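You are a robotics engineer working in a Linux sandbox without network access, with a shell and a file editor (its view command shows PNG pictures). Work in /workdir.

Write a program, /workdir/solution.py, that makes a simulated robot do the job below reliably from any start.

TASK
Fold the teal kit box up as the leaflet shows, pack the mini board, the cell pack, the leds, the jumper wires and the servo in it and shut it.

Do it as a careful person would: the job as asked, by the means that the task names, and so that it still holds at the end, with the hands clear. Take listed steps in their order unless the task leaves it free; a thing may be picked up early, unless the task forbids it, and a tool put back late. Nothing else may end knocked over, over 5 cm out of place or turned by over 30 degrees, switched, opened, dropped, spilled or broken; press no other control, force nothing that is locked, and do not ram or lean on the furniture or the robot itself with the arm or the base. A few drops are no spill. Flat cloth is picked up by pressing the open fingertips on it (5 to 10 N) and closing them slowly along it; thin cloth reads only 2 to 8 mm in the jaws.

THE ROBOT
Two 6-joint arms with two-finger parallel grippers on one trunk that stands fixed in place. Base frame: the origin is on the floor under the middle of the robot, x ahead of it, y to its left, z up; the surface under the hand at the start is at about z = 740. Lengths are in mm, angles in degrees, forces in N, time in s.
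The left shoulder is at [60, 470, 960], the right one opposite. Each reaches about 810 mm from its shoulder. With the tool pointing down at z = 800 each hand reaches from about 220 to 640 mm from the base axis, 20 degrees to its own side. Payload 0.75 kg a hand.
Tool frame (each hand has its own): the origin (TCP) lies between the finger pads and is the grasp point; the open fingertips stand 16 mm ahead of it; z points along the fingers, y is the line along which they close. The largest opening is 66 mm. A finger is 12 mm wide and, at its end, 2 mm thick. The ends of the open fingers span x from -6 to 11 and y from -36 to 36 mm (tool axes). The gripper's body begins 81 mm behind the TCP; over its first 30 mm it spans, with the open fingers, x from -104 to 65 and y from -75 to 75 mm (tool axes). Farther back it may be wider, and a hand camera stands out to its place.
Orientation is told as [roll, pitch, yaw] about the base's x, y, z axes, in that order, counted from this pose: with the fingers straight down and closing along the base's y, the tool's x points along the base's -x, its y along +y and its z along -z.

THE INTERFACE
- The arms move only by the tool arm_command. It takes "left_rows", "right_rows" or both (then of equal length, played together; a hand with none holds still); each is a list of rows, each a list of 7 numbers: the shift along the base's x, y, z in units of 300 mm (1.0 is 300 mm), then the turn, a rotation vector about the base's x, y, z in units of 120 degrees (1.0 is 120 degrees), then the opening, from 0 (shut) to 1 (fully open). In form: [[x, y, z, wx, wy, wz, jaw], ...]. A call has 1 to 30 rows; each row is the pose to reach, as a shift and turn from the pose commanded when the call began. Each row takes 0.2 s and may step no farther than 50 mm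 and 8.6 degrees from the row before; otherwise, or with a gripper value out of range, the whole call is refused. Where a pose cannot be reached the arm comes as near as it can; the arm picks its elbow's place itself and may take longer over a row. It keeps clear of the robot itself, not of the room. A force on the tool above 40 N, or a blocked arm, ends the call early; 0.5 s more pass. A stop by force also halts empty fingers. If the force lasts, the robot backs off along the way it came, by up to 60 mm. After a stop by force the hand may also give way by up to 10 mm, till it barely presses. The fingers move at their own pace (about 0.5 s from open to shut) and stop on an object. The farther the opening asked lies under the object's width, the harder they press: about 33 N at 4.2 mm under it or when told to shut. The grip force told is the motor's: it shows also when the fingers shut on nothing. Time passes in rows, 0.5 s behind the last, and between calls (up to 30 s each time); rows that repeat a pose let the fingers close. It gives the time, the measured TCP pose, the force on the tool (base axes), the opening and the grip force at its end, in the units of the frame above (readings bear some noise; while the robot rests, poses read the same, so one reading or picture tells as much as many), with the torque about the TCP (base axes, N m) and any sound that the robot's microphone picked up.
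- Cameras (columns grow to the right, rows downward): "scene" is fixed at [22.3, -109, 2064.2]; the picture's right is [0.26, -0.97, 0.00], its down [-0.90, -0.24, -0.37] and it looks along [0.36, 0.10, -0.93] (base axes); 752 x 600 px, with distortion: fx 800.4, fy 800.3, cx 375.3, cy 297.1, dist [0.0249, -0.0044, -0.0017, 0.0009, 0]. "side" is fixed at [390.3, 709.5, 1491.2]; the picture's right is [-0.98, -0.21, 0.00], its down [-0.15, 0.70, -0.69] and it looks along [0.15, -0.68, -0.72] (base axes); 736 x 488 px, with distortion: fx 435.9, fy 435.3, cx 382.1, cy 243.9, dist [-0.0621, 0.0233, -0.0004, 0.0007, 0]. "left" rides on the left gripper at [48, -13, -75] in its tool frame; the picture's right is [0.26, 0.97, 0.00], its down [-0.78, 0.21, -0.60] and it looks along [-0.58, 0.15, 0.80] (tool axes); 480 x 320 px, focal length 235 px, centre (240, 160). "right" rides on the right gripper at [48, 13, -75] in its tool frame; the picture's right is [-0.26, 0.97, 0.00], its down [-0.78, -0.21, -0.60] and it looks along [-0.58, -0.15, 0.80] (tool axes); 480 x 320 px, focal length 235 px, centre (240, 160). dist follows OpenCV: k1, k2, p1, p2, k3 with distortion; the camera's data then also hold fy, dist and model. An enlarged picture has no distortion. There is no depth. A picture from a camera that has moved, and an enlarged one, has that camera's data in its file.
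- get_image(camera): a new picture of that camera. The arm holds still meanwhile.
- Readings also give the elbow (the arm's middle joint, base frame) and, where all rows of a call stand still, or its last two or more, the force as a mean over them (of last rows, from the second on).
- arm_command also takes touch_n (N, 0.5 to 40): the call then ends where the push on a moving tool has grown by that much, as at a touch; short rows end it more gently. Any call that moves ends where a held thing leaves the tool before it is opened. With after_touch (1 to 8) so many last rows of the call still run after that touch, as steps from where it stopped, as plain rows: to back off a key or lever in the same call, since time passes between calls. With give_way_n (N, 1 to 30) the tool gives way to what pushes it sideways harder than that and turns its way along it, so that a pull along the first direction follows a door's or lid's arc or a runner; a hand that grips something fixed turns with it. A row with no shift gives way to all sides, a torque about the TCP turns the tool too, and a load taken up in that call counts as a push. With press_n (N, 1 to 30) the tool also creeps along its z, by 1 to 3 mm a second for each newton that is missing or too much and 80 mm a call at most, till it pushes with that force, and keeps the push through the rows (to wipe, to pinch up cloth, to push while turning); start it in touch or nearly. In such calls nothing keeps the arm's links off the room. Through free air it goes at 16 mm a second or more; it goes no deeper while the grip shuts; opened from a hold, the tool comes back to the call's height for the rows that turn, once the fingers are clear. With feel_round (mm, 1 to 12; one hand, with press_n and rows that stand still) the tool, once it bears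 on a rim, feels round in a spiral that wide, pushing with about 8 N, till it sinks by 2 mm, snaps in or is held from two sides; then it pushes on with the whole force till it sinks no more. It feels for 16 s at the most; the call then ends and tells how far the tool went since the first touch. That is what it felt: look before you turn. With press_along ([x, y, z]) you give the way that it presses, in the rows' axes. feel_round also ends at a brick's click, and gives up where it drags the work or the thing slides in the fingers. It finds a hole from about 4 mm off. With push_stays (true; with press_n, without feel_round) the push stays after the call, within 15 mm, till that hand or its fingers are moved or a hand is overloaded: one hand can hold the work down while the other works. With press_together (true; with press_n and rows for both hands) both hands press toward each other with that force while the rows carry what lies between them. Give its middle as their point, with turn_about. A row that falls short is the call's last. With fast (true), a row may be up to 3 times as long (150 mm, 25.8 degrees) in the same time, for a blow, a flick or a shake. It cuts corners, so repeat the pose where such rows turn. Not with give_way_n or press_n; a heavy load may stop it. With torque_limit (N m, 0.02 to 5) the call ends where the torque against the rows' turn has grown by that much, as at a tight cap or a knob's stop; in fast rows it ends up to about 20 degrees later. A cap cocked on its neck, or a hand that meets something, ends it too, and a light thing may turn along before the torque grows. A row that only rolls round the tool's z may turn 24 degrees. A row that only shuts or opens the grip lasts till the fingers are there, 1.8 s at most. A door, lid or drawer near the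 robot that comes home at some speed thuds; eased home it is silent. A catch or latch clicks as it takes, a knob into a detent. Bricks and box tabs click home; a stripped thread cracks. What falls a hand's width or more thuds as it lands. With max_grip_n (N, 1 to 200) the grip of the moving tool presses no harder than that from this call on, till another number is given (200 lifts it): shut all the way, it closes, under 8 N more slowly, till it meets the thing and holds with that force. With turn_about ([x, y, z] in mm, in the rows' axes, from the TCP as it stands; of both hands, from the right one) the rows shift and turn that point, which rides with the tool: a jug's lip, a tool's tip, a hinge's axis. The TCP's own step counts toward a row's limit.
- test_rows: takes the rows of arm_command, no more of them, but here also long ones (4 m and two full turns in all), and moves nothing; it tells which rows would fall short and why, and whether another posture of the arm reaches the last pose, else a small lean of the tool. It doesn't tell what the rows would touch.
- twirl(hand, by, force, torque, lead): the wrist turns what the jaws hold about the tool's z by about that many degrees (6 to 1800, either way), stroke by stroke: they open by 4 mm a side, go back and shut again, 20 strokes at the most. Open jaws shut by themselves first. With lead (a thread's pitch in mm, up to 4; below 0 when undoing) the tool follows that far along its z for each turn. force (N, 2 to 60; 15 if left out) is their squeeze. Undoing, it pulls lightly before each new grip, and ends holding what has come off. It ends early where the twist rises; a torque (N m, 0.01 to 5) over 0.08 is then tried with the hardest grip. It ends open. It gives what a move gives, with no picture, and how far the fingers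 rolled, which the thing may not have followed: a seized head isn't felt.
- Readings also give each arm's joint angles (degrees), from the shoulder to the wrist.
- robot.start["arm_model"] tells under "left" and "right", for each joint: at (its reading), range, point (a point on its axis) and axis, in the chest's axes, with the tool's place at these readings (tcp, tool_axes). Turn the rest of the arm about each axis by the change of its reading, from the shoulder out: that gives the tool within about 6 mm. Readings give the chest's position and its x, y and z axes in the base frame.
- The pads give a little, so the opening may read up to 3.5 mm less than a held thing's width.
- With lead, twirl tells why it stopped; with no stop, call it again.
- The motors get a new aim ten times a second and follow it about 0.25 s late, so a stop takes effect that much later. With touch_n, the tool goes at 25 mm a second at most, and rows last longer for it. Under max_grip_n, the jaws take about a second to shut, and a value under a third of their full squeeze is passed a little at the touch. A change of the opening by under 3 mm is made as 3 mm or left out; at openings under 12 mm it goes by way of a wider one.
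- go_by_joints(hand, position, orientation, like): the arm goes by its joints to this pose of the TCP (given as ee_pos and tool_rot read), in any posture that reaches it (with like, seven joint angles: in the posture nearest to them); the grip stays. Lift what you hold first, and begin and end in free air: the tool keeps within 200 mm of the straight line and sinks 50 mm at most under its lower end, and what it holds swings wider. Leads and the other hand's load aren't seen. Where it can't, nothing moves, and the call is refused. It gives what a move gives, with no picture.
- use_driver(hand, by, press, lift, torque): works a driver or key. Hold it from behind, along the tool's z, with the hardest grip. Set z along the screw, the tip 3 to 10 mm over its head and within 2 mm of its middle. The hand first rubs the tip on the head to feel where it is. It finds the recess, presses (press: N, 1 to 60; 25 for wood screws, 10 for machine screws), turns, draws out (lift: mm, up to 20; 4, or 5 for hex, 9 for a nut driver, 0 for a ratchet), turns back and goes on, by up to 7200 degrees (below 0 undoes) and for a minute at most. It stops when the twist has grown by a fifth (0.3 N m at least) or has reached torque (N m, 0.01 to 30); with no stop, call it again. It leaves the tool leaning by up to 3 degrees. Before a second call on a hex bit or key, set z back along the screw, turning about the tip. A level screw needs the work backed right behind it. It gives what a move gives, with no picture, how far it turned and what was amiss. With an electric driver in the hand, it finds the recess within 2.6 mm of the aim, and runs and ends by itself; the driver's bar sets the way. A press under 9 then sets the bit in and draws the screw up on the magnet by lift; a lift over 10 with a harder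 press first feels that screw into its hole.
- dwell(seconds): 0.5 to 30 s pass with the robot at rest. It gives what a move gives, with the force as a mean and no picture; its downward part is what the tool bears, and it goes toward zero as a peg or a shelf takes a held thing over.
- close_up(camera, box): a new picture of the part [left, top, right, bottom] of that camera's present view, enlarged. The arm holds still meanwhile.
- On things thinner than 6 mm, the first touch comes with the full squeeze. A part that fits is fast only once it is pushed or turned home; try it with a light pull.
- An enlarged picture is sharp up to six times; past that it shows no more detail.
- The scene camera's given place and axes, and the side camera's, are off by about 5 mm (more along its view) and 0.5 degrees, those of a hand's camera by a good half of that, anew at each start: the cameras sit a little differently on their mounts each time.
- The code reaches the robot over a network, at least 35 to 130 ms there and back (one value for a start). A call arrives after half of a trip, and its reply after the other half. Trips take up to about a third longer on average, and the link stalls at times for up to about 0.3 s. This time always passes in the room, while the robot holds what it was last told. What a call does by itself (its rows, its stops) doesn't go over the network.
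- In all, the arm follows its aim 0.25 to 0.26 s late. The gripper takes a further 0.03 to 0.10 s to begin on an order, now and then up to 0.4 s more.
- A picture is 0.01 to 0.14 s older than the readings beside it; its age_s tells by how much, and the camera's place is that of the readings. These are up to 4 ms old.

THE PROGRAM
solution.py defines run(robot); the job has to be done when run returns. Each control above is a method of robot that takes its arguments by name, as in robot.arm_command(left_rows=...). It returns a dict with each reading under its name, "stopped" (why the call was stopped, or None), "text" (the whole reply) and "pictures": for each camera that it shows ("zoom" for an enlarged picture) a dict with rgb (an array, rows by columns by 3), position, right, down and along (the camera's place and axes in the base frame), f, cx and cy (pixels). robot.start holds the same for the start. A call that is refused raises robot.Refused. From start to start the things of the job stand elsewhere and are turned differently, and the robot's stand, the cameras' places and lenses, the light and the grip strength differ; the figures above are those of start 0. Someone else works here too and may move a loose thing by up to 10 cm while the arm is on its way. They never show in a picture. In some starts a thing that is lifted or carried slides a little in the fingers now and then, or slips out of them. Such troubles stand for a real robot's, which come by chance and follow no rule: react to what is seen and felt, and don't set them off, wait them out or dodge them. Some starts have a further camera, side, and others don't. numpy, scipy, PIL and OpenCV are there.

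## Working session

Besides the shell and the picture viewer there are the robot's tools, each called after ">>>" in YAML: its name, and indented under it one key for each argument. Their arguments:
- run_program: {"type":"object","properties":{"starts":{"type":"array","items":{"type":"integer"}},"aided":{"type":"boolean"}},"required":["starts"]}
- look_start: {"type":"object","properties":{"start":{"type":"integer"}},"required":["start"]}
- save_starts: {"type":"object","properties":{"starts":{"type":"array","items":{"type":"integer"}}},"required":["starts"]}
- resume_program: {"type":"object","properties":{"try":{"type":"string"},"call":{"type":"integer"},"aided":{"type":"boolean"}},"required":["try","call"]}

Start 0 reads:
time_s: 0.0
left_ee_pos: [352.1, 21.2, 996.3]
left_tool_rot: [1.1, 0.8, -0.4]
left_ft_force: [1.7, -1.0, 1.2]
left_torque: [0.01, 0.03, 0.03]
left_width: 66.0
left_gripper_force: 0.0
left_joint angles: [56.9, 41.9, 0.0, 38.0, 0.1, 101.5, 56.5]
left_elbow: [194.2, 265.0, 1144.0]
right_ee_pos: [409.9, -314.7, 987.3]
right_tool_rot: [-0.5, 0.9, 0.2]
right_ft_force: [0.9, -0.3, 0.2]
right_torque: [-0.01, -0.03, -0.01]
right_width: 66.0
right_gripper_force: 0.1
right_joint angles: [24.0, 6.6, 0.0, 95.8, 0.0, 78.7, 23.7]
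right_elbow: [145.1, -431.9, 1250.8]
chest position: [0.0, 0.0, 959.9]
chest axes: [[1.0, -0.0004, 0.0], [0.0004, 1.0, 0.0], [0.0, 0.0, 1.0]]
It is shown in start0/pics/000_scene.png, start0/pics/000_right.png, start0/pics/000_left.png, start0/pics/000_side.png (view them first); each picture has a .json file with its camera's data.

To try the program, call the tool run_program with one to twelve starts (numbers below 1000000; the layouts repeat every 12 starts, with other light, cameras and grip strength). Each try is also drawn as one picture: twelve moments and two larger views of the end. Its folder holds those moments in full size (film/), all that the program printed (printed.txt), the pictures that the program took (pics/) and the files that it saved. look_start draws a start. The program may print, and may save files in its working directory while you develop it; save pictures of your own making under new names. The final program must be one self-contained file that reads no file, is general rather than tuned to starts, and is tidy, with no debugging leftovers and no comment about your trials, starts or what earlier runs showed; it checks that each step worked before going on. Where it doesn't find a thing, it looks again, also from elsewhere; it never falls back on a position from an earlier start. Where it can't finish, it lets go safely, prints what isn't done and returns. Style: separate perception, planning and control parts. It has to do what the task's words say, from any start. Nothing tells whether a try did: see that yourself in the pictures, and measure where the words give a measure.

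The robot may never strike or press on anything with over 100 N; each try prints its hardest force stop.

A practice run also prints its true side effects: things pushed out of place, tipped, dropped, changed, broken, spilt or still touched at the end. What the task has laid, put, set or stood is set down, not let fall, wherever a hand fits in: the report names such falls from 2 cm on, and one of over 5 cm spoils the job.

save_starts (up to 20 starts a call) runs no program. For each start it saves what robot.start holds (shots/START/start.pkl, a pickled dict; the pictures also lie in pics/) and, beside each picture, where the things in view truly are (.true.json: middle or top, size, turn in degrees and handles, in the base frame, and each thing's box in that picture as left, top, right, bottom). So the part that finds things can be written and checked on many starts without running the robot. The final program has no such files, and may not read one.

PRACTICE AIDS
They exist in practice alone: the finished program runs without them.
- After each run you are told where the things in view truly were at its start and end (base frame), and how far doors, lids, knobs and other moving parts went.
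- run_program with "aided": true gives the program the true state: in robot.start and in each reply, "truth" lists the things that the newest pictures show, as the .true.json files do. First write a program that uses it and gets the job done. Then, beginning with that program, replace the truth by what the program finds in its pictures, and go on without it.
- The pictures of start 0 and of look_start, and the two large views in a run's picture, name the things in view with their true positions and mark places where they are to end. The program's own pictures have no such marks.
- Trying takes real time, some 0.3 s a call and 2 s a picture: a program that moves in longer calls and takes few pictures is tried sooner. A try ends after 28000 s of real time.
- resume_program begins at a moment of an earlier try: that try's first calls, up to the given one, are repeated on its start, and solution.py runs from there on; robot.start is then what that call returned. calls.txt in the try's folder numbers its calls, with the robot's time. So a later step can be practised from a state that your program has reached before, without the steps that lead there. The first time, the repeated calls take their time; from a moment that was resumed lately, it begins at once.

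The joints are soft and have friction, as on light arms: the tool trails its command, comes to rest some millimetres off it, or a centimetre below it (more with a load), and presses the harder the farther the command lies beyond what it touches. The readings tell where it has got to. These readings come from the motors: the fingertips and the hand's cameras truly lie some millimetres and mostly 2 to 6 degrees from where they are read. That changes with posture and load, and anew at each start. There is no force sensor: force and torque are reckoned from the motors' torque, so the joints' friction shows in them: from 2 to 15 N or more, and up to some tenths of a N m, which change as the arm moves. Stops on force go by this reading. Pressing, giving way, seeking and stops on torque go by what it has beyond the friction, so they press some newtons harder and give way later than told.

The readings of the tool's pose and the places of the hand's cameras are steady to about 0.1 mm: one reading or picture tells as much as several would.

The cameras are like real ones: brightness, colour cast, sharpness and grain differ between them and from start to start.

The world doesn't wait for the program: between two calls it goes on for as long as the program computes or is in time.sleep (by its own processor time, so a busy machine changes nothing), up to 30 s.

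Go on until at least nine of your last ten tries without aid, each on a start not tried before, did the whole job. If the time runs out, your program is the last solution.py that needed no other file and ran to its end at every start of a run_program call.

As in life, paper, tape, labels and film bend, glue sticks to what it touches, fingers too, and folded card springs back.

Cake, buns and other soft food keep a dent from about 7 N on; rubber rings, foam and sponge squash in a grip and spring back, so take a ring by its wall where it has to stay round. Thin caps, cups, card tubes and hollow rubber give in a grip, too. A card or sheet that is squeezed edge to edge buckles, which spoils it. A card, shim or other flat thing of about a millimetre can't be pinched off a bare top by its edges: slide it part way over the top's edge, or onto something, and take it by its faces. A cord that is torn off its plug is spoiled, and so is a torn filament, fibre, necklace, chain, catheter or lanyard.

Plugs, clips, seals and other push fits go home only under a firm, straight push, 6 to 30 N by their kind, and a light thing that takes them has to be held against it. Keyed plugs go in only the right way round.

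```bash
cd /workdir; ls -laR . | head -50; nproc; free -g; python3 -c "import cv2, numpy, scipy; print(cv2.__version__, numpy.__version__, scipy.__version__)"; python3 --version
```

```text
.:
total 16
drwxr-xr-x  4 agent agent 4096 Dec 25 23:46 .
drwxr-xr-x 22 root  root  4096 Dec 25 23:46 ..
drwxr-xr-x  2 agent agent 4096 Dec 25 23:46 pics
drwxr-xr-x  3 agent agent 4096 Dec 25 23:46 start0

./pics:
total 8
drwxr-xr-x 2 agent agent 4096 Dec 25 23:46 .
drwxr-xr-x 4 agent agent 4096 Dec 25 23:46 ..

./start0:
total 12
drwxr-xr-x 3 agent agent 4096 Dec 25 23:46 .
drwxr-xr-x 4 agent agent 4096 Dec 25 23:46 ..
drwxr-xr-x 2 agent agent 4096 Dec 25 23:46 pics

./start0/pics:
total 1676
drwxr-xr-x 2 agent agent   4096 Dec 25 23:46 .
drwxr-xr-x 3 agent agent   4096 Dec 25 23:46 ..
-rw-r--r-- 1 agent agent    193 Jan  1  1970 000_left.json
-rw-r--r-- 1 agent agent 234914 Jan  1  1970 000_left.png
-rw-r--r-- 1 agent agent    198 Jan  1  1970 000_right.json
-rw-r--r-- 1 agent agent 241733 Jan  1  1970 000_right.png
-rw-r--r-- 1 agent agent    271 Jan  1  1970 000_scene.json
-rw-r--r-- 1 agent agent 728724 Jan  1  1970 000_scene.png
-rw-r--r-- 1 agent agent    275 Jan  1  1970 000_side.json
-rw-r--r-- 1 agent agent 476600 Jan  1  1970 000_side.png
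2
               total        used        free      shared  buff/cache   available
Mem:               3           0           3           0           0           3
Swap:              0           0           0
4.12.0 2.3.5 1.16.1
Python 3.13.15
```

View /workdir/start0/pics/000_scene.png

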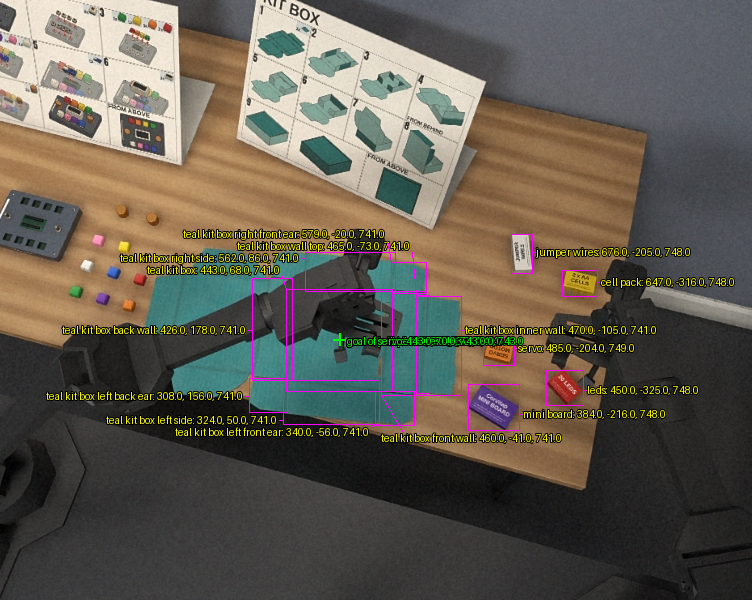

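View /workdir/start0/pics/000_side.png

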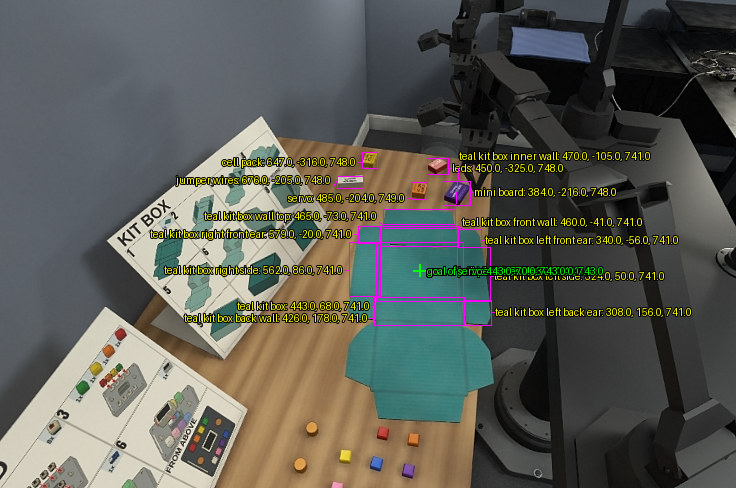

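View /workdir/start0/pics/000_left.png

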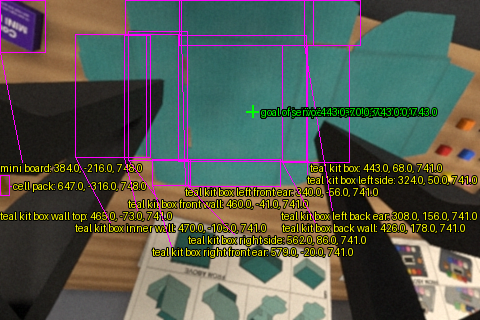

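View /workdir/start0/pics/000_right.png

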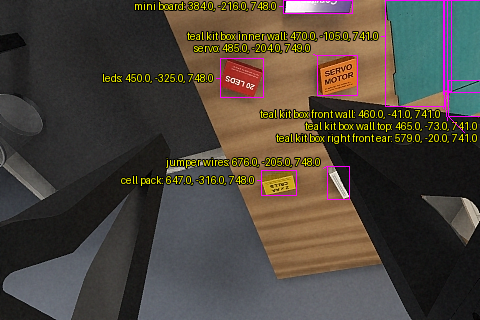

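>>> save_starts:
  starts: [0,1,2,3,4,5,6,7,8,9,10,11]

```text
shots/0: start.pkl, pics/000_scene.true.json, pics/000_right.true.json, pics/000_left.true.json, pics/000_side.true.json
shots/1: start.pkl, pics/000_scene.true.json, pics/000_right.true.json, pics/000_left.true.json, pics/000_side.true.json
shots/2: start.pkl, pics/000_scene.true.json, pics/000_right.true.json, pics/000_left.true.json, pics/000_side.true.json
shots/3: start.pkl, pics/000_scene.true.json, pics/000_right.true.json, pics/000_left.true.json, pics/000_side.true.json
shots/4: start.pkl, pics/000_scene.true.json, pics/000_right.true.json, pics/000_left.true.json, pics/000_side.true.json
shots/5: start.pkl, pics/000_scene.true.json, pics/000_right.true.json, pics/000_left.true.json, pics/000_side.true.json
shots/6: start.pkl, pics/000_scene.true.json, pics/000_right.true.json, pics/000_left.true.json, pics/000_side.true.json
shots/7: start.pkl, pics/000_scene.true.json, pics/000_right.true.json, pics/000_left.true.json, pics/000_side.true.json
shots/8: start.pkl, pics/000_scene.true.json, pics/000_right.true.json, pics/000_left.true.json, pics/000_side.true.json
shots/9: start.pkl, pics/000_scene.true.json, pics/000_right.true.json, pics/000_left.true.json, pics/000_side.true.json
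shots/10: start.pkl, pics/000_scene.true.json, pics/000_right.true.json, pics/000_left.true.json, pics/000_side.true.json
shots/11: start.pkl, pics/000_scene.true.json, pics/000_right.true.json, pics/000_left.true.json, pics/000_side.true.json
```

```bash
cd /workdir; cat start0/pics/*.json; ls -R | head -80
```

```text
{"position": [304.8, 7.6, 1070.1], "right": [-0.2481, 0.9685, 0.0213], "down": [0.7852, 0.1882, 0.5898], "along": [0.5672, 0.163, -0.8073], "f": 235.0, "cx": 240.0, "cy": 160.0, "age_s": 0.024}{"position": [363.5, -301.8, 1063.3], "right": [0.2533, 0.9673, -0.012], "down": [0.7855, -0.1985, 0.5862], "along": [0.5647, -0.1579, -0.8101], "f": 235.0, "cx": 240.0, "cy": 160.0, "age_s": 0.021}{"position": [22.3, -109.0, 2064.2], "right": [0.2587, -0.966, 0.0], "down": [-0.896, -0.24, -0.3736], "along": [0.3608, 0.0966, -0.9276], "f": 800.4, "cx": 375.3, "cy": 297.1, "fy": 800.3, "dist": [0.0249, -0.0044, -0.0017, 0.0009, 0], "model": "radial", "age_s": 0.048}{"position": [390.3, 709.5, 1491.2], "right": [-0.9775, -0.2109, 0.0], "down": [-0.1521, 0.705, -0.6928], "along": [0.1461, -0.6772, -0.7212], "f": 435.9, "cx": 382.1, "cy": 243.9, "fy": 435.3, "dist": [-0.0621, 0.0233, -0.0004, 0.0007, 0], "model": "radial", "age_s": 0.049}.:
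pics
shots
start0

./pics:

./shots:
0
1
10
11
2
3
4
5
6
7
8
9

./shots/0:
pics
start.pkl

./shots/0/pics:
000_left.json
000_left.png
000_left.true.json
000_right.json
000_right.png
000_right.true.json
000_scene.json
000_scene.png
000_scene.true.json
000_side.json
000_side.png
000_side.true.json

./shots/1:
pics
start.pkl

./shots/1/pics:
000_left.json
000_left.png
000_left.true.json
000_right.json
000_right.png
000_right.true.json
000_scene.json
000_scene.png
000_scene.true.json
000_side.json
000_side.png
000_side.true.json

./shots/10:
pics
start.pkl

./shots/10/pics:
000_left.json
000_left.png
000_left.true.json
000_right.json
000_right.png
000_right.true.json
000_scene.json
000_scene.png
000_scene.true.json
000_side.json
000_side.png
000_side.true.json

./shots/11:
pics
start.pkl

./shots/11/pics:
```

```bash
cd /workdir; python3 -c "
import json,pickle
d=json.load(open('shots/0/pics/000_side.true.json'))
print(json.dumps(d,indent=0)[:200])
for t in (d if isinstance(d,list) else d.items()): print(t)
s=pickle.load(open('shots/0/start.pkl','rb'))
for k,v in s.items():
    if k!='pictures': print(k,':',v)
print({k:list(v.keys()) for k,v in s['pictures'].items()})
"
python3 -c "
from PIL import Image
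ims=[Image.open(f'/workdir/shots/{i}/pics/000_scene.png') for i in range(12)]
print([i.size for i in ims])
for k in range(3):
    W=Image.new('RGB',(1600,1300))
    for j in range(4):
        W.paste(ims[k*4+j],((j%2)*800,(j//2)*650))
    W.save(f'/tmp/m{k}.png')
"
```

```text
{
"time_s": 0.0,
"things": [
{
"name": "teal kit box",
"centre": [
443.0,
68.0,
741.0
],
"size": [
183.0,
163.0,
3.0
],
"yaw": 9.0,
"tilt": 0,
"foot_top_z": [
740.0,
743.0
],
"box": [
376,
242,
463,
3
('time_s', 0.0)
('things', [{'name': 'teal kit box', 'centre': [443.0, 68.0, 741.0], 'size': [183.0, 163.0, 3.0], 'yaw': 9.0, 'tilt': 0, 'foot_top_z': [740.0, 743.0], 'box': [376, 242, 463, 301]}, {'name': 'mini board', 'centre': [384.0, -216.0, 748.0], 'size': [72.0, 44.0, 17.0], 'yaw': -107.0, 'tilt': 0, 'foot_top_z': [740.0, 757.0], 'box': [443, 181, 470, 205]}, {'name': 'teal kit box inside', 'top': [443.0, 70.0, 743.0], 'size': [156.0, 126.0], 'yaw': 9.0}, {'name': 'cell pack', 'centre': [647.0, -316.0, 748.0], 'size': [54.0, 32.0, 16.0], 'yaw': -90.0, 'tilt': 0, 'foot_top_z': [740.0, 756.0], 'box': [362, 152, 377, 168]}, {'name': 'leds', 'centre': [450.0, -325.0, 748.0], 'size': [48.0, 34.0, 17.0], 'yaw': -126.0, 'tilt': 0, 'foot_top_z': [740.0, 757.0], 'box': [427, 158, 448, 174]}, {'name': 'jumper wires', 'centre': [676.0, -205.0, 748.0], 'size': [70.0, 30.0, 16.0], 'yaw': 17.0, 'tilt': 0, 'foot_top_z': [740.0, 756.0], 'box': [337, 176, 363, 188]}, {'name': 'servo', 'centre': [485.0, -204.0, 749.0], 'size': [44.0, 36.0, 18.0], 'yaw': 90.0, 'tilt': 0, 'foot_top_z': [740.0, 758.0], 'box': [411, 182, 427, 199]}, {'name': 'teal kit box left side', 'centre': [324.0, 50.0, 741.0], 'moves': 'turns', 'axis': [-0.15, 0.99, 0.0], 'pivot': [353.0, 54.0, 741.0], 'now': 0.0, 'shut_open': [90.0, 0.0], 'box':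 [457, 247, 490, 301]}, {'name': 'teal kit box left front ear', 'centre': [340.0, -56.0, 741.0], 'handles': [[355.0, -77.0, 741.0]], 'moves': 'turns', 'axis': [-0.99, -0.15, 0.0], 'pivot': [335.0, -28.0, 741.0], 'now': -0.0, 'shut_open': [90.0, 0.0], 'box': [457, 229, 481, 247]}, {'name': 'teal kit box front wall', 'centre': [460.0, -41.0, 741.0], 'moves': 'turns', 'axis': [-0.99, -0.15, 0.0], 'pivot': [456.0, -12.0, 741.0], 'now': -0.0, 'shut_open': [90.0, 0.0], 'box': [380, 226, 458, 246]}, {'name': 'teal kit box left back ear', 'centre': [308.0, 156.0, 741.0], 'handles': [[316.0, 180.0, 741.0]], 'moves': 'turns', 'axis': [0.99, 0.15, 0.0], 'pivot': [311.0, 127.0, 741.0], 'now': 0.0, 'shut_open': [90.0, 0.0], 'box': [463, 300, 491, 325]}, {'name': 'teal kit box wall top', 'centre': [465.0, -73.0, 741.0], 'moves': 'turns', 'axis': [-0.99, -0.15, 0.0], 'pivot': [464.0, -70.0, 741.0], 'now': -0.0, 'shut_open': [90.0, 0.0], 'box': [383, 224, 455, 228]}, {'name': 'teal kit box back wall', 'centre': [426.0, 178.0, 741.0], 'moves': 'turns', 'axis': [0.99, 0.15, 0.0], 'pivot': [431.0, 149.0, 741.0], 'now': -0.0, 'shut_open': [90.0, 0.0], 'box': [374, 297, 464, 325]}, {'name': 'teal kit box inner wall', 'centre': [470.0, -105.0, 741.0], 'handles': [[473.0, -125.0, 741.0]], 'moves': 'turns', 'axis': [-0.99, -0.15, 0.0], 'pivot': [465.0, -77.0, 741.0], 'now': -0.0, 'shut_open': [90.0, 0.0], 'box': [383, 209, 455, 226]}, {'name': 'teal kit box right side', 'centre': [562.0, 86.0, 741.0], 'moves': 'turns', 'axis': [0.15, -0.99, 0.0], 'pivot': [534.0, 82.0, 741.0], 'now': -0.0, 'shut_open': [90.0, 0.0], 'box': [349, 242, 380, 296]}, {'name': 'teal kit box right front ear', 'centre': [579.0, -20.0, 741.0], 'handles': [[578.0, -43.0, 741.0]], 'moves': 'turns', 'axis': [-0.99, -0.15, 0.0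], 'pivot': [575.0, 9.0, 741.0], 'now': -0.0, 'shut_open': [90.0, 0.0], 'box': [358, 226, 380, 243]}])
stopped : None
text : time_s: 0.0
left_ee_pos: [352.1, 21.2, 996.3]
left_tool_rot: [1.1, 0.8, -0.4]
left_ft_force: [1.7, -1.0, 1.2]
left_torque: [0.01, 0.03, 0.03]
left_width: 66.0
left_gripper_force: 0.0
left_joint angles: [56.9, 41.9, 0.0, 38.0, 0.1, 101.5, 56.5]
left_elbow: [194.2, 265.0, 1144.0]
right_ee_pos: [409.9, -314.7, 987.3]
right_tool_rot: [-0.5, 0.9, 0.2]
right_ft_force: [0.9, -0.3, 0.2]
right_torque: [-0.01, -0.03, -0.01]
right_width: 66.0
right_gripper_force: 0.1
right_joint angles: [24.0, 6.6, 0.0, 95.8, 0.0, 78.7, 23.7]
right_elbow: [145.1, -431.9, 1250.8]
chest position: [0.0, 0.0, 959.9]
chest axes: [[1.0, -0.0004, 0.0], [0.0004, 1.0, 0.0], [0.0, 0.0, 1.0]]
time_s : 0.0
left_ee_pos : [352.1, 21.2, 996.3]
left_tool_rot : [1.1, 0.8, -0.4]
left_ft_force : [1.7, -1.0, 1.2]
left_torque : [0.01, 0.03, 0.03]
left_width : 66.0
left_gripper_force : 0.0
left_joint angles : [56.9, 41.9, 0.0, 38.0, 0.1, 101.5, 56.5]
left_elbow : [194.2, 265.0, 1144.0]
right_ee_pos : [409.9, -314.7, 987.3]
right_tool_rot : [-0.5, 0.9, 0.2]
right_ft_force : [0.9, -0.3, 0.2]
right_torque : [-0.01, -0.03, -0.01]
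right_width : 66.0
right_gripper_force : 0.1
right_joint angles : [24.0, 6.6, 0.0, 95.8, 0.0, 78.7, 23.7]
right_elbow : [145.1, -431.9, 1250.8]
chest position : [0.0, 0.0, 959.9]
chest axes : [[1.0, -0.0004, 0.0], [0.0004, 1.0, 0.0], [0.0, 0.0, 1.0]]
arm_model : {'left': {'at': [56.9, 41.9, 0.0, 38.0, 0.12, 101.46, 56.5], 'range': [[-175.0, 175.0], [-104.0, 70.0], [0.0, 0.0], [2.0, 178.0], [-175.0, 175.0], [-105.0, 126.0], [-175.0, 175.0]], 'point': [[60.0, 470.0, -48.1], [60.0, 470.0, 0.0], [60.0, 470.0, 0.0], [193.6, 265.0, 183.5], [301.1, 100.1, 218.6], [354.9, 17.6, 236.2], [353.4, 19.6, 131.5]], 'axis': [[0.0, 0.0, -1.0], [0.8377, 0.5461, 0.0], [0.0, 0.0, 0.0], [0.8377, 0.5461, 0.0], [-0.5376, 0.8247, -0.1754], [0.8379, 0.5458, -0.0021], [0.0146, -0.0187, 0.9997]], 'slides': [False, False, False, False, False, False, False], 'tcp': [352.0, 21.4, 36.5], 'tool_axes': [[-0.9999, 0.0065, 0.014], [0.0067, 0.9998, 0.0186], [-0.0138, 0.0187, -0.9997]]}, 'right': {'at': [23.95, 6.56, 0.0, 95.78, -0.04, 78.72, 23.68], 'range': [[-175.0, 175.0], [-104.0, 70.0], [0.0, 0.0], [2.0, 178.0], [-175.0, 175.0], [-105.0, 126.0], [-175.0, 175.0]], 'point': [[60.0, -470.0, -48.0], [60.0, -470.0, 0.0], [60.0, -470.0, 0.0], [145.4, -432.1, 291.2], [324.0, -352.7, 248.5], [413.2, -313.1, 227.1], [411.5, -313.9, 122.4]], 'axis': [[0.0, 0.0, 1.0], [-0.406, 0.9139, 0.0], [0.0, 0.0, 0.0], [-0.406, 0.9139, 0.0], [0.8927, 0.3966, -0.2138], [-0.4061, 0.9138, -0.0007], [-0.0167, -0.0082, -0.9998]], 'slides': [False, False, False, False, False, False, False], 'tcp': [410.0, -314.7, 27.4], 'tool_axes': [[-0.9999, -0.004, 0.0159], [-0.0041, 1.0, -0.0081], [-0.0159, -0.0081, -0.9998]]}}
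{'scene': ['position', 'right', 'down', 'along', 'f', 'cx', 'cy', 'fy', 'dist', 'model', 'age_s', 'rgb'], 'right': ['position', 'right', 'down', 'along', 'f', 'cx', 'cy', 'age_s', 'rgb'], 'left': ['position', 'right', 'down', 'along', 'f', 'cx', 'cy', 'age_s', 'rgb'], 'side': ['position', 'right', 'down', 'along', 'f', 'cx', 'cy', 'fy', 'dist', 'model', 'age_s', 'rgb']}
[(752, 600), (752, 600), (752, 600), (752, 600), (752, 600), (752, 600), (752, 600), (752, 600), (752, 600), (752, 600), (752, 600), (752, 600)]
```

View /tmp/m0.png

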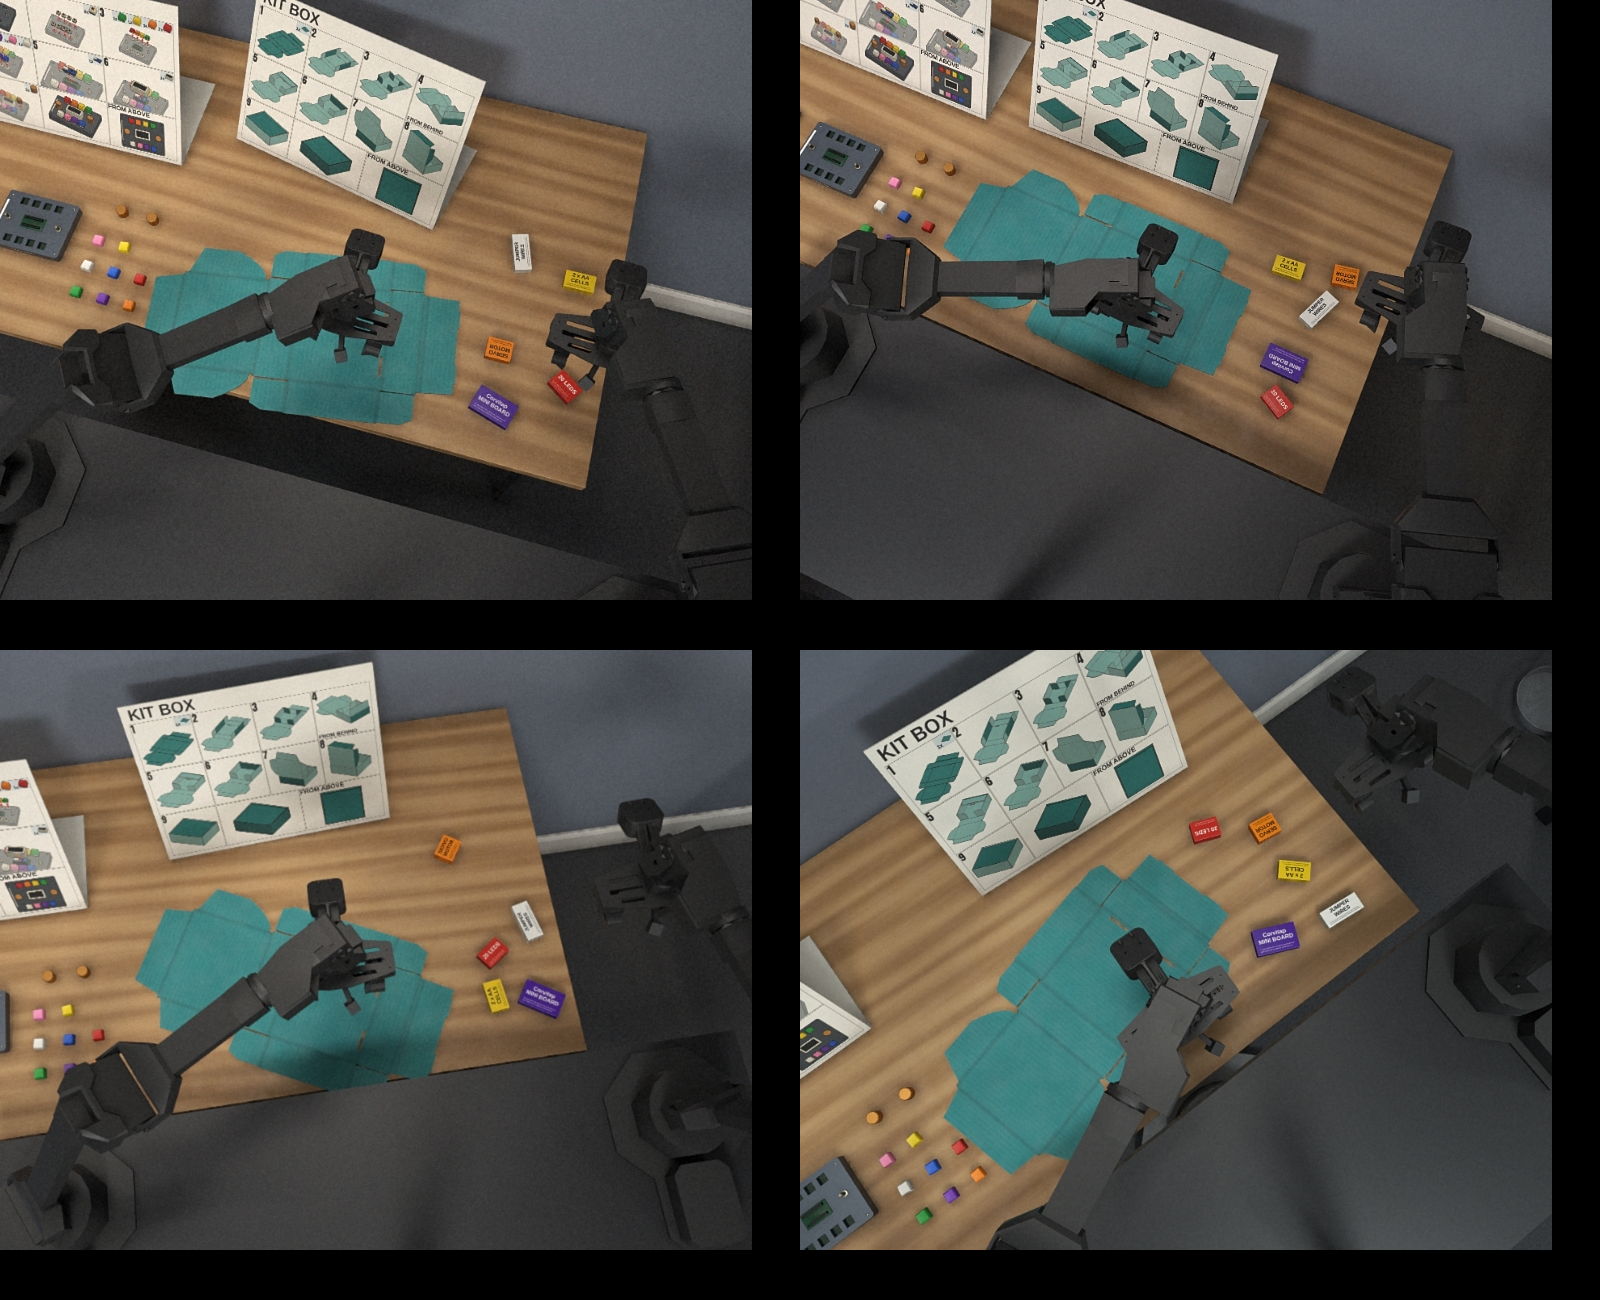

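View /tmp/m1.png

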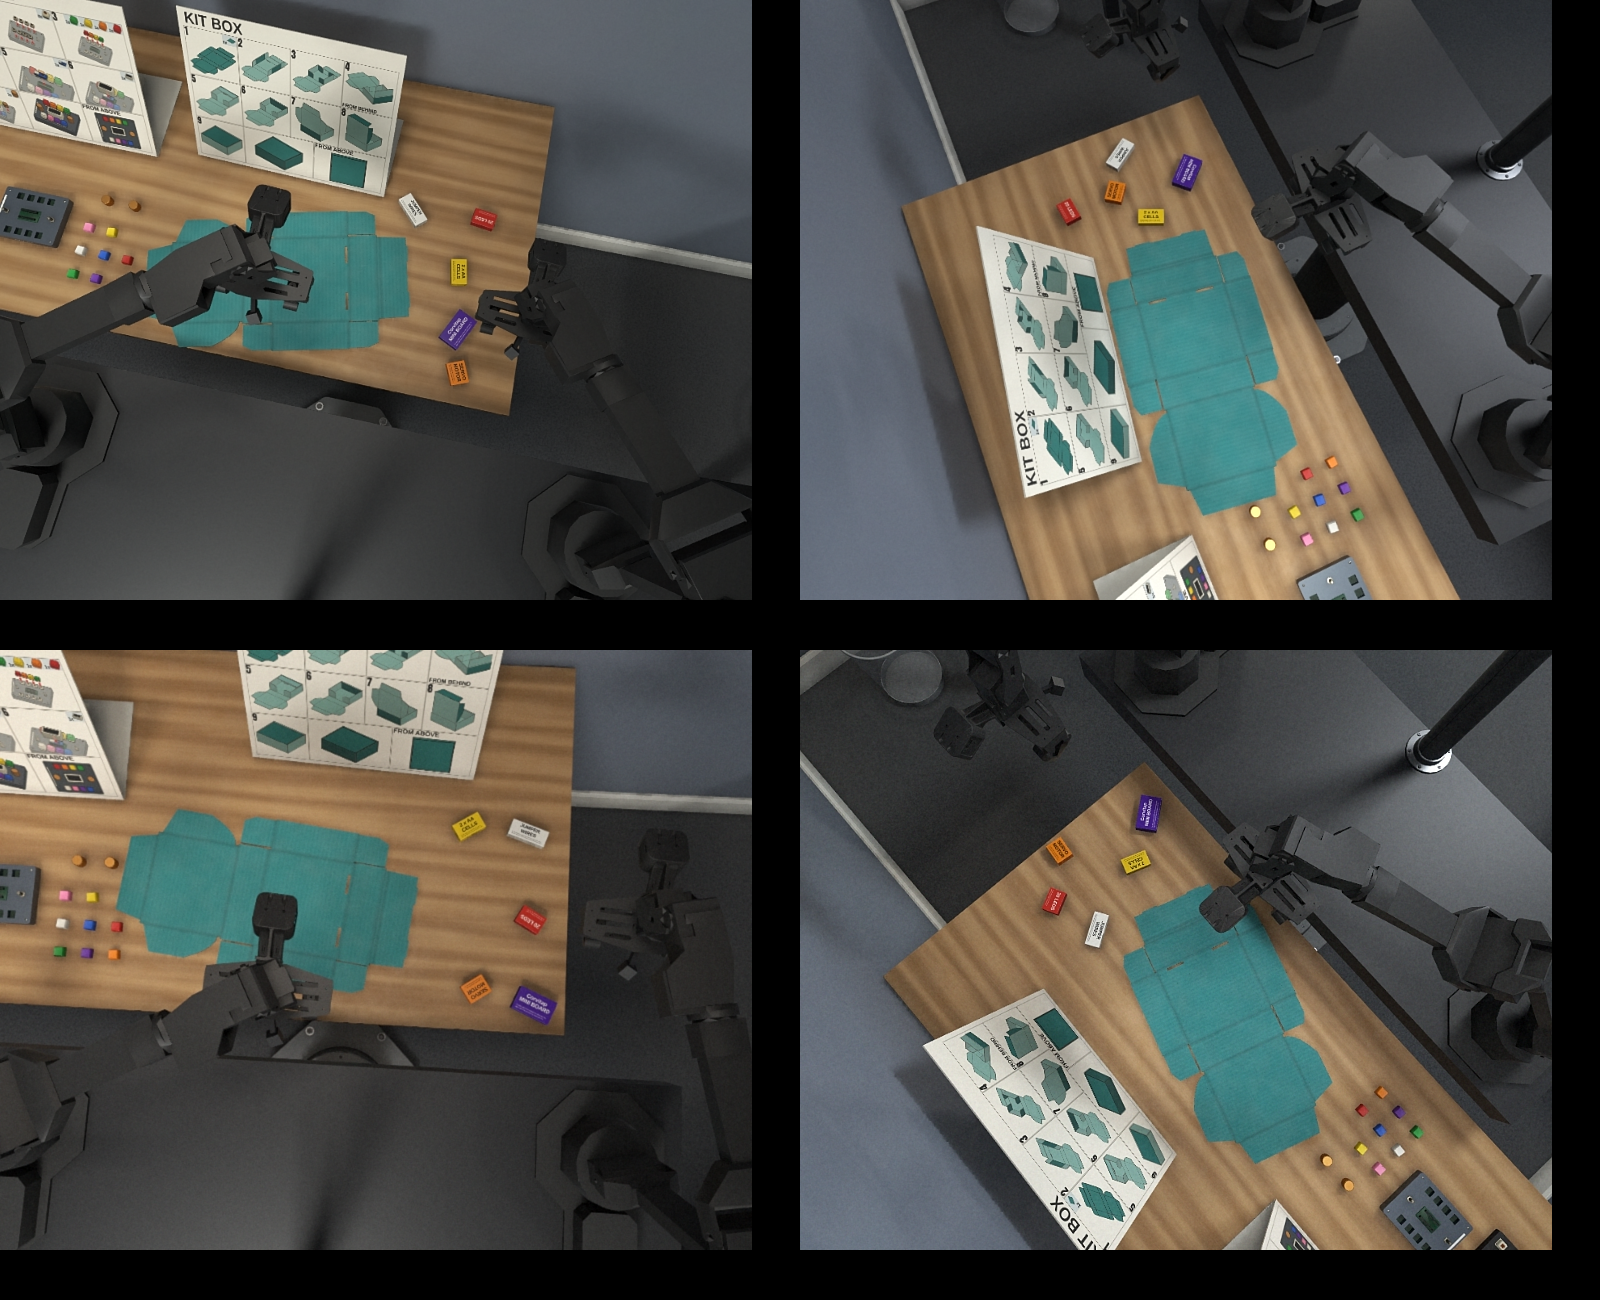

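View /tmp/m2.png

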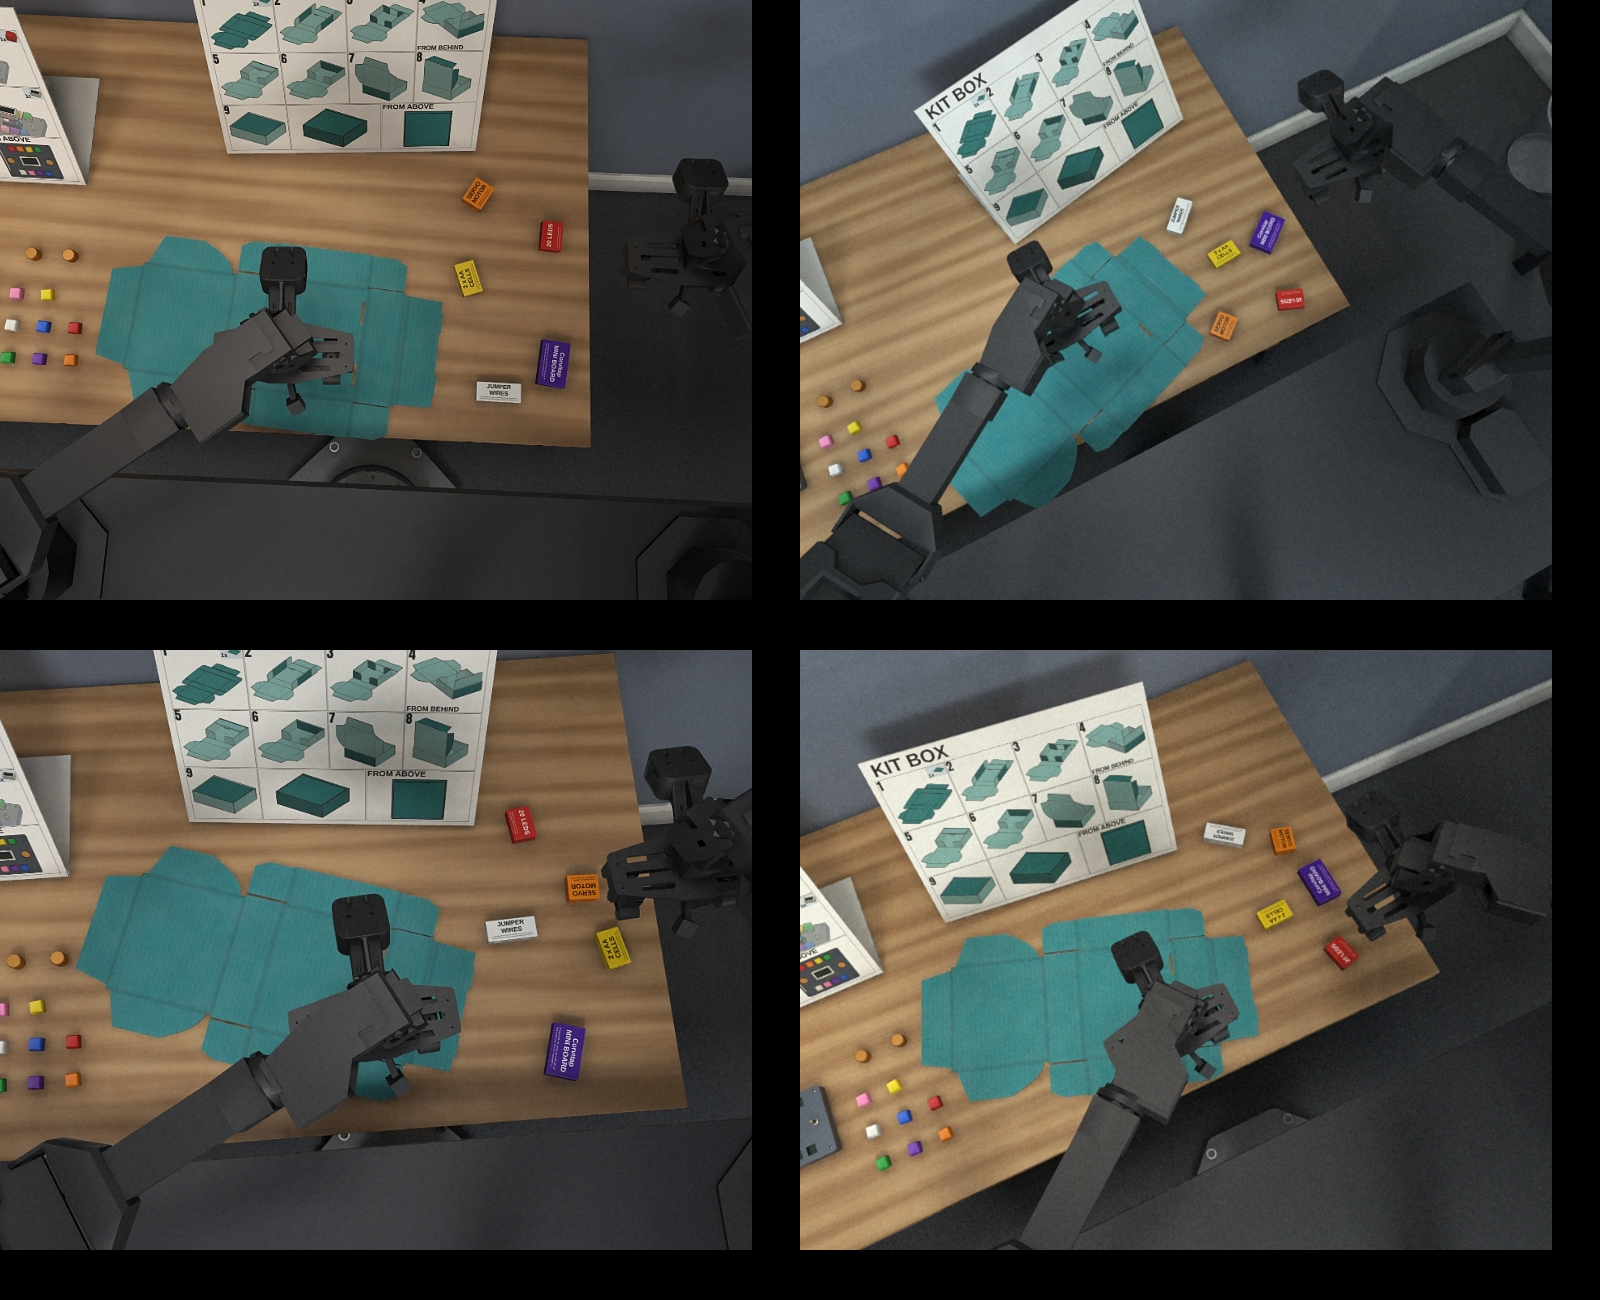

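```bash
cd /workdir; python3 -c "
import json,pickle,numpy as np
for i in range(12):
    s=pickle.load(open(f'shots/{i}/start.pkl','rb'))
    T={}
    for c in s['pictures']:
        for t in json.load(open(f'shots/{i}/pics/000_{c}.true.json'))['things']: T[t['name']]=t
    b=T['teal kit box']
    print(i,b['centre'],b['size'],b['yaw'],T.get('teal kit box inside'), len(T))
    print('   ',[(n,T[n]['centre'],T[n]['size'],T[n]['yaw']) for n in ['mini board','cell pack','leds','jumper wires','servo'] if n in T])
    print('   ',s['left_ee_pos'],s['right_ee_pos'],s['chest position'],s['pictures']['scene']['position'],s['pictures']['scene']['f'],s['pictures'].get('side',{}).get('position'), s['arm_model']['left']['point'][1])
    print('   ',[n for n in T if not n.startswith('teal') and n not in ['mini board','cell pack','leds','jumper wires','servo']])
"
cat > solution.py <<'E'
import json, numpy as np
from PIL import Image
def run(robot):
    print(json.dumps(robot.start.get('truth')))
    r=robot.arm_command(left_rows=[[0,(i+1)*35/300,0,0,0,0,1] for i in range(12)])
    print(r['text'])
    print(r.keys(), r['pictures'].keys())
    r=robot.get_image(camera='scene')
    print(r['text'])
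    print(json.dumps(r.get('truth')))
    for b in [[170,0,420,200],[180,20,300,115],[290,30,410,125],[180,80,300,175],[290,100,410,195],[130,180,430,380]]:
        r=robot.close_up(camera='scene',box=b)
    print(r['text'])
    print(r['pictures']['zoom']['rgb'].shape, {k:v for k,v in r['pictures']['zoom'].items() if k!='rgb'})
E
```

```text
0 [443.0, 68.0, 741.0] [183.0, 163.0, 3.0] 9.0 {'name': 'teal kit box inside', 'top': [443.0, 70.0, 743.0], 'size': [156.0, 126.0], 'yaw': 9.0} 16
    [('mini board', [384.0, -216.0, 748.0], [72.0, 44.0, 17.0], -107.0), ('cell pack', [647.0, -316.0, 748.0], [54.0, 32.0, 16.0], -90.0), ('leds', [450.0, -325.0, 748.0], [48.0, 34.0, 17.0], -126.0), ('jumper wires', [676.0, -205.0, 748.0], [70.0, 30.0, 16.0], 17.0), ('servo', [485.0, -204.0, 749.0], [44.0, 36.0, 18.0], 90.0)]
    [352.1, 21.2, 996.3] [409.9, -314.7, 987.3] [0.0, 0.0, 959.9] [  22.3 -109.  2064.2] 800.4 [ 390.3  709.5 1491.2] [60.0, 470.0, 0.0]
    []
1 [393.0, 57.0, 741.0] [183.0, 163.0, 3.0] 0.0 {'name': 'teal kit box inside', 'top': [393.0, 58.0, 743.0], 'size': [156.0, 126.0], 'yaw': 0.0} 16
    [('mini board', [374.0, -249.0, 748.0], [72.0, 44.0, 17.0], 89.0), ('cell pack', [541.0, -192.0, 748.0], [54.0, 32.0, 16.0], -86.0), ('leds', [306.0, -263.0, 748.0], [48.0, 34.0, 17.0], -120.0), ('jumper wires', [489.0, -269.0, 748.0], [70.0, 30.0, 16.0], -23.0), ('servo', [565.0, -290.0, 749.0], [44.0, 36.0, 18.0], 101.0)]
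    [287.2, -7.2, 941.1] [387.7, -367.4, 1062.8] [-0.0, 0.1, 960.0] [  -2.5 -207.6 2091.3] 793.0 [  31.3  927.9 1702.4] [60.0, 470.0, 0.0]
    []
2 [349.0, 37.0, 741.0] [183.0, 163.0, 3.0] -27.0 {'name': 'teal kit box inside', 'top': [349.0, 39.0, 743.0], 'size': [156.0, 126.0], 'yaw': -27.0} 16
    [('mini board', [294.0, -330.0, 748.0], [72.0, 44.0, 17.0], -123.0), ('cell pack', [311.0, -251.0, 748.0], [54.0, 32.0, 16.0], 6.0), ('leds', [389.0, -261.0, 748.0], [48.0, 34.0, 17.0], -54.0), ('jumper wires', [439.0, -334.0, 748.0], [70.0, 30.0, 16.0], 14.0), ('servo', [602.0, -218.0, 749.0], [44.0, 36.0, 18.0], -34.0)]
    [288.0, 15.9, 1034.4] [322.9, -405.2, 1061.1] [-0.0, -0.0, 960.0] [ -22.     5.7 2112.7] 800.4 [ 629.2  680.4 1463.3] [60.0, 470.0, 0.0]
    []
3 [418.0, -10.0, 741.0] [183.0, 163.0, 3.0] 15.0 {'name': 'teal kit box inside', 'top': [418.0, -9.0, 743.0], 'size': [156.0, 126.0], 'yaw': 15.0} 16
    [('mini board', [305.0, -261.0, 748.0], [72.0, 44.0, 17.0], -114.0), ('cell pack', [378.0, -361.0, 748.0], [54.0, 32.0, 16.0], 47.0), ('leds', [527.0, -285.0, 748.0], [48.0, 34.0, 17.0], 68.0), ('jumper wires', [276.0, -380.0, 748.0], [70.0, 30.0, 16.0], -96.0), ('servo', [467.0, -368.0, 749.0], [44.0, 36.0, 18.0], 82.0)]
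    [283.8, -42.2, 940.4] [375.0, -443.5, 972.1] [0.0, -0.0, 960.1] [2.522e+02 2.000e-01 1.778e+03] 627.3 [ 677.3  544.7 1502.3] [60.0, 470.0, 0.0]
    []
4 [438.0, 108.0, 741.0] [183.0, 163.0, 3.0] 13.0 {'name': 'teal kit box inside', 'top': [437.0, 110.0, 743.0], 'size': [156.0, 126.0], 'yaw': 13.0} 16
    [('mini board', [393.0, -211.0, 748.0], [72.0, 44.0, 17.0], -26.0), ('cell pack', [513.0, -192.0, 748.0], [54.0, 32.0, 16.0], -170.0), ('leds', [639.0, -224.0, 748.0], [48.0, 34.0, 17.0], 82.0), ('jumper wires', [629.0, -72.0, 748.0], [70.0, 30.0, 16.0], -138.0), ('servo', [306.0, -224.0, 749.0], [44.0, 36.0, 18.0], -157.0)]
    [333.7, 117.5, 1049.6] [365.2, -268.8, 967.4] [-0.1, 0.0, 959.9] [ 185.8  -72.9 1790.5] 518.0 [-214.1 -438.9 1371. ] [60.0, 470.0, 0.0]
    []
5 [485.0, 54.0, 741.0] [183.0, 163.0, 3.0] -9.0 {'name': 'teal kit box inside', 'top': [485.0, 56.0, 743.0], 'size': [156.0, 126.0], 'yaw': -9.0} 16
    [('mini board', [351.0, -267.0, 748.0], [72.0, 44.0, 17.0], 45.0), ('cell pack', [464.0, -201.0, 748.0], [54.0, 32.0, 16.0], 157.0), ('leds', [620.0, -282.0, 748.0], [48.0, 34.0, 17.0], 96.0), ('jumper wires', [468.0, -364.0, 748.0], [70.0, 30.0, 16.0], 36.0), ('servo', [512.0, -284.0, 749.0], [44.0, 36.0, 18.0], -125.0)]
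    [286.3, 36.5, 1053.7] [378.5, -380.2, 978.0] [-0.0, -0.1, 960.1] [ 599.2  241.3 1787.2] 529.0 [ 131.7  654.  1477.5] [60.0, 470.0, 0.0]
    []
6 [460.0, 51.0, 741.0] [183.0, 163.0, 3.0] -7.0 {'name': 'teal kit box inside', 'top': [460.0, 53.0, 743.0], 'size': [156.0, 126.0], 'yaw': -7.0} 16
    [('mini board', [296.0, -380.0, 748.0], [72.0, 44.0, 17.0], -113.0), ('cell pack', [621.0, -249.0, 748.0], [54.0, 32.0, 16.0], -58.0), ('leds', [452.0, -369.0, 748.0], [48.0, 34.0, 17.0], 60.0), ('jumper wires', [614.0, -359.0, 748.0], [70.0, 30.0, 16.0], -109.0), ('servo', [320.0, -274.0, 749.0], [44.0, 36.0, 18.0], 125.0)]
    [287.2, 33.9, 1045.5] [392.7, -419.3, 1031.2] [0.1, 0.2, 960.0] [ 282.7 -100.6 1833.4] 592.4 [ 134.8  920.3 1752.3] [60.0, 470.0, 0.0]
    []
7 [408.0, 71.0, 741.0] [183.0, 163.0, 3.0] -17.0 {'name': 'teal kit box inside', 'top': [409.0, 73.0, 743.0], 'size': [156.0, 126.0], 'yaw': -17.0} 16
    [('mini board', [266.0, -293.0, 748.0], [72.0, 44.0, 17.0], -140.0), ('cell pack', [355.0, -231.0, 748.0], [54.0, 32.0, 16.0], -18.0), ('leds', [535.0, -279.0, 748.0], [48.0, 34.0, 17.0], 28.0), ('jumper wires', [507.0, -176.0, 748.0], [70.0, 30.0, 16.0], 33.0), ('servo', [459.0, -353.0, 749.0], [44.0, 36.0, 18.0], 84.0)]
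    [288.4, 7.2, 1047.6] [388.1, -386.2, 1073.1] [-0.0, -0.1, 960.1] [ 505.    47.9 1829.7] 524.4 [ -58.4 -414.8 1572.4] [60.0, 470.0, 0.0]
    []
8 [399.0, 109.0, 741.0] [183.0, 163.0, 3.0] -5.0 {'name': 'teal kit box inside', 'top': [399.0, 111.0, 743.0], 'size': [156.0, 126.0], 'yaw': -5.0} 16
    [('mini board', [374.0, -278.0, 748.0], [72.0, 44.0, 17.0], 172.0), ('cell pack', [507.0, -139.0, 748.0], [54.0, 32.0, 16.0], 19.0), ('leds', [584.0, -274.0, 748.0], [48.0, 34.0, 17.0], -5.0), ('jumper wires', [325.0, -191.0, 748.0], [70.0, 30.0, 16.0], -91.0), ('servo', [650.0, -152.0, 749.0], [44.0, 36.0, 18.0], -31.0)]
    [337.9, 102.8, 1004.5] [472.6, -356.2, 968.7] [0.1, -0.0, 960.1] [ 286.9    5.7 1798.2] 656.7 [ 262.9  796.7 1379.8] [60.0, 470.0, 0.0]
    []
9 [397.0, 6.0, 741.0] [183.0, 163.0, 3.0] 20.0 {'name': 'teal kit box inside', 'top': [396.0, 8.0, 743.0], 'size': [156.0, 126.0], 'yaw': 20.0} 16
    [('mini board', [438.0, -372.0, 748.0], [72.0, 44.0, 17.0], -51.0), ('cell pack', [437.0, -277.0, 748.0], [54.0, 32.0, 16.0], -85.0), ('leds', [303.0, -343.0, 748.0], [48.0, 34.0, 17.0], 69.0), ('jumper wires', [544.0, -239.0, 748.0], [70.0, 30.0, 16.0], -45.0), ('servo', [314.0, -211.0, 749.0], [44.0, 36.0, 18.0], -50.0)]
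    [351.3, 29.1, 967.4] [363.8, -395.8, 1037.5] [0.1, 0.0, 960.1] [ 110.9  -15.3 1824.1] 613.7 [ 715.1  678.9 1456.9] [60.0, 470.0, 0.0]
    []
10 [412.0, 95.0, 741.0] [183.0, 163.0, 3.0] -18.0 {'name': 'teal kit box inside', 'top': [413.0, 96.0, 743.0], 'size': [156.0, 126.0], 'yaw': -18.0} 16
    [('mini board', [282.0, -230.0, 748.0], [72.0, 44.0, 17.0], 164.0), ('cell pack', [422.0, -317.0, 748.0], [54.0, 32.0, 16.0], 13.0), ('leds', [617.0, -209.0, 748.0], [48.0, 34.0, 17.0], -172.0), ('jumper wires', [460.0, -177.0, 748.0], [70.0, 30.0, 16.0], -87.0), ('servo', [513.0, -286.0, 749.0], [44.0, 36.0, 18.0], 89.0)]
    [287.0, 35.7, 1039.2] [406.2, -266.4, 1035.4] [0.1, 0.0, 960.1] [ 203.3   45.2 1809. ] 766.1 [ 732.5  477.6 1659.7] [60.0, 470.0, 0.0]
    []
11 [472.0, 147.0, 741.0] [183.0, 163.0, 3.0] -18.0 {'name': 'teal kit box inside', 'top': [473.0, 148.0, 743.0], 'size': [156.0, 126.0], 'yaw': -18.0} 16
    [('mini board', [519.0, -233.0, 748.0], [72.0, 44.0, 17.0], 2.0), ('cell pack', [499.0, -135.0, 748.0], [54.0, 32.0, 16.0], 92.0), ('leds', [392.0, -205.0, 748.0], [48.0, 34.0, 17.0], 14.0), ('jumper wires', [671.0, -125.0, 748.0], [70.0, 30.0, 16.0], 53.0), ('servo', [617.0, -213.0, 749.0], [44.0, 36.0, 18.0], 166.0)]
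    [329.6, 128.0, 996.3] [367.3, -198.0, 1018.5] [0.1, -0.0, 960.1] [ 212.6  174.9 1808.2] 667.2 [ 125.7  718.7 1546.9] [60.0, 470.0, 0.0]
    []
```

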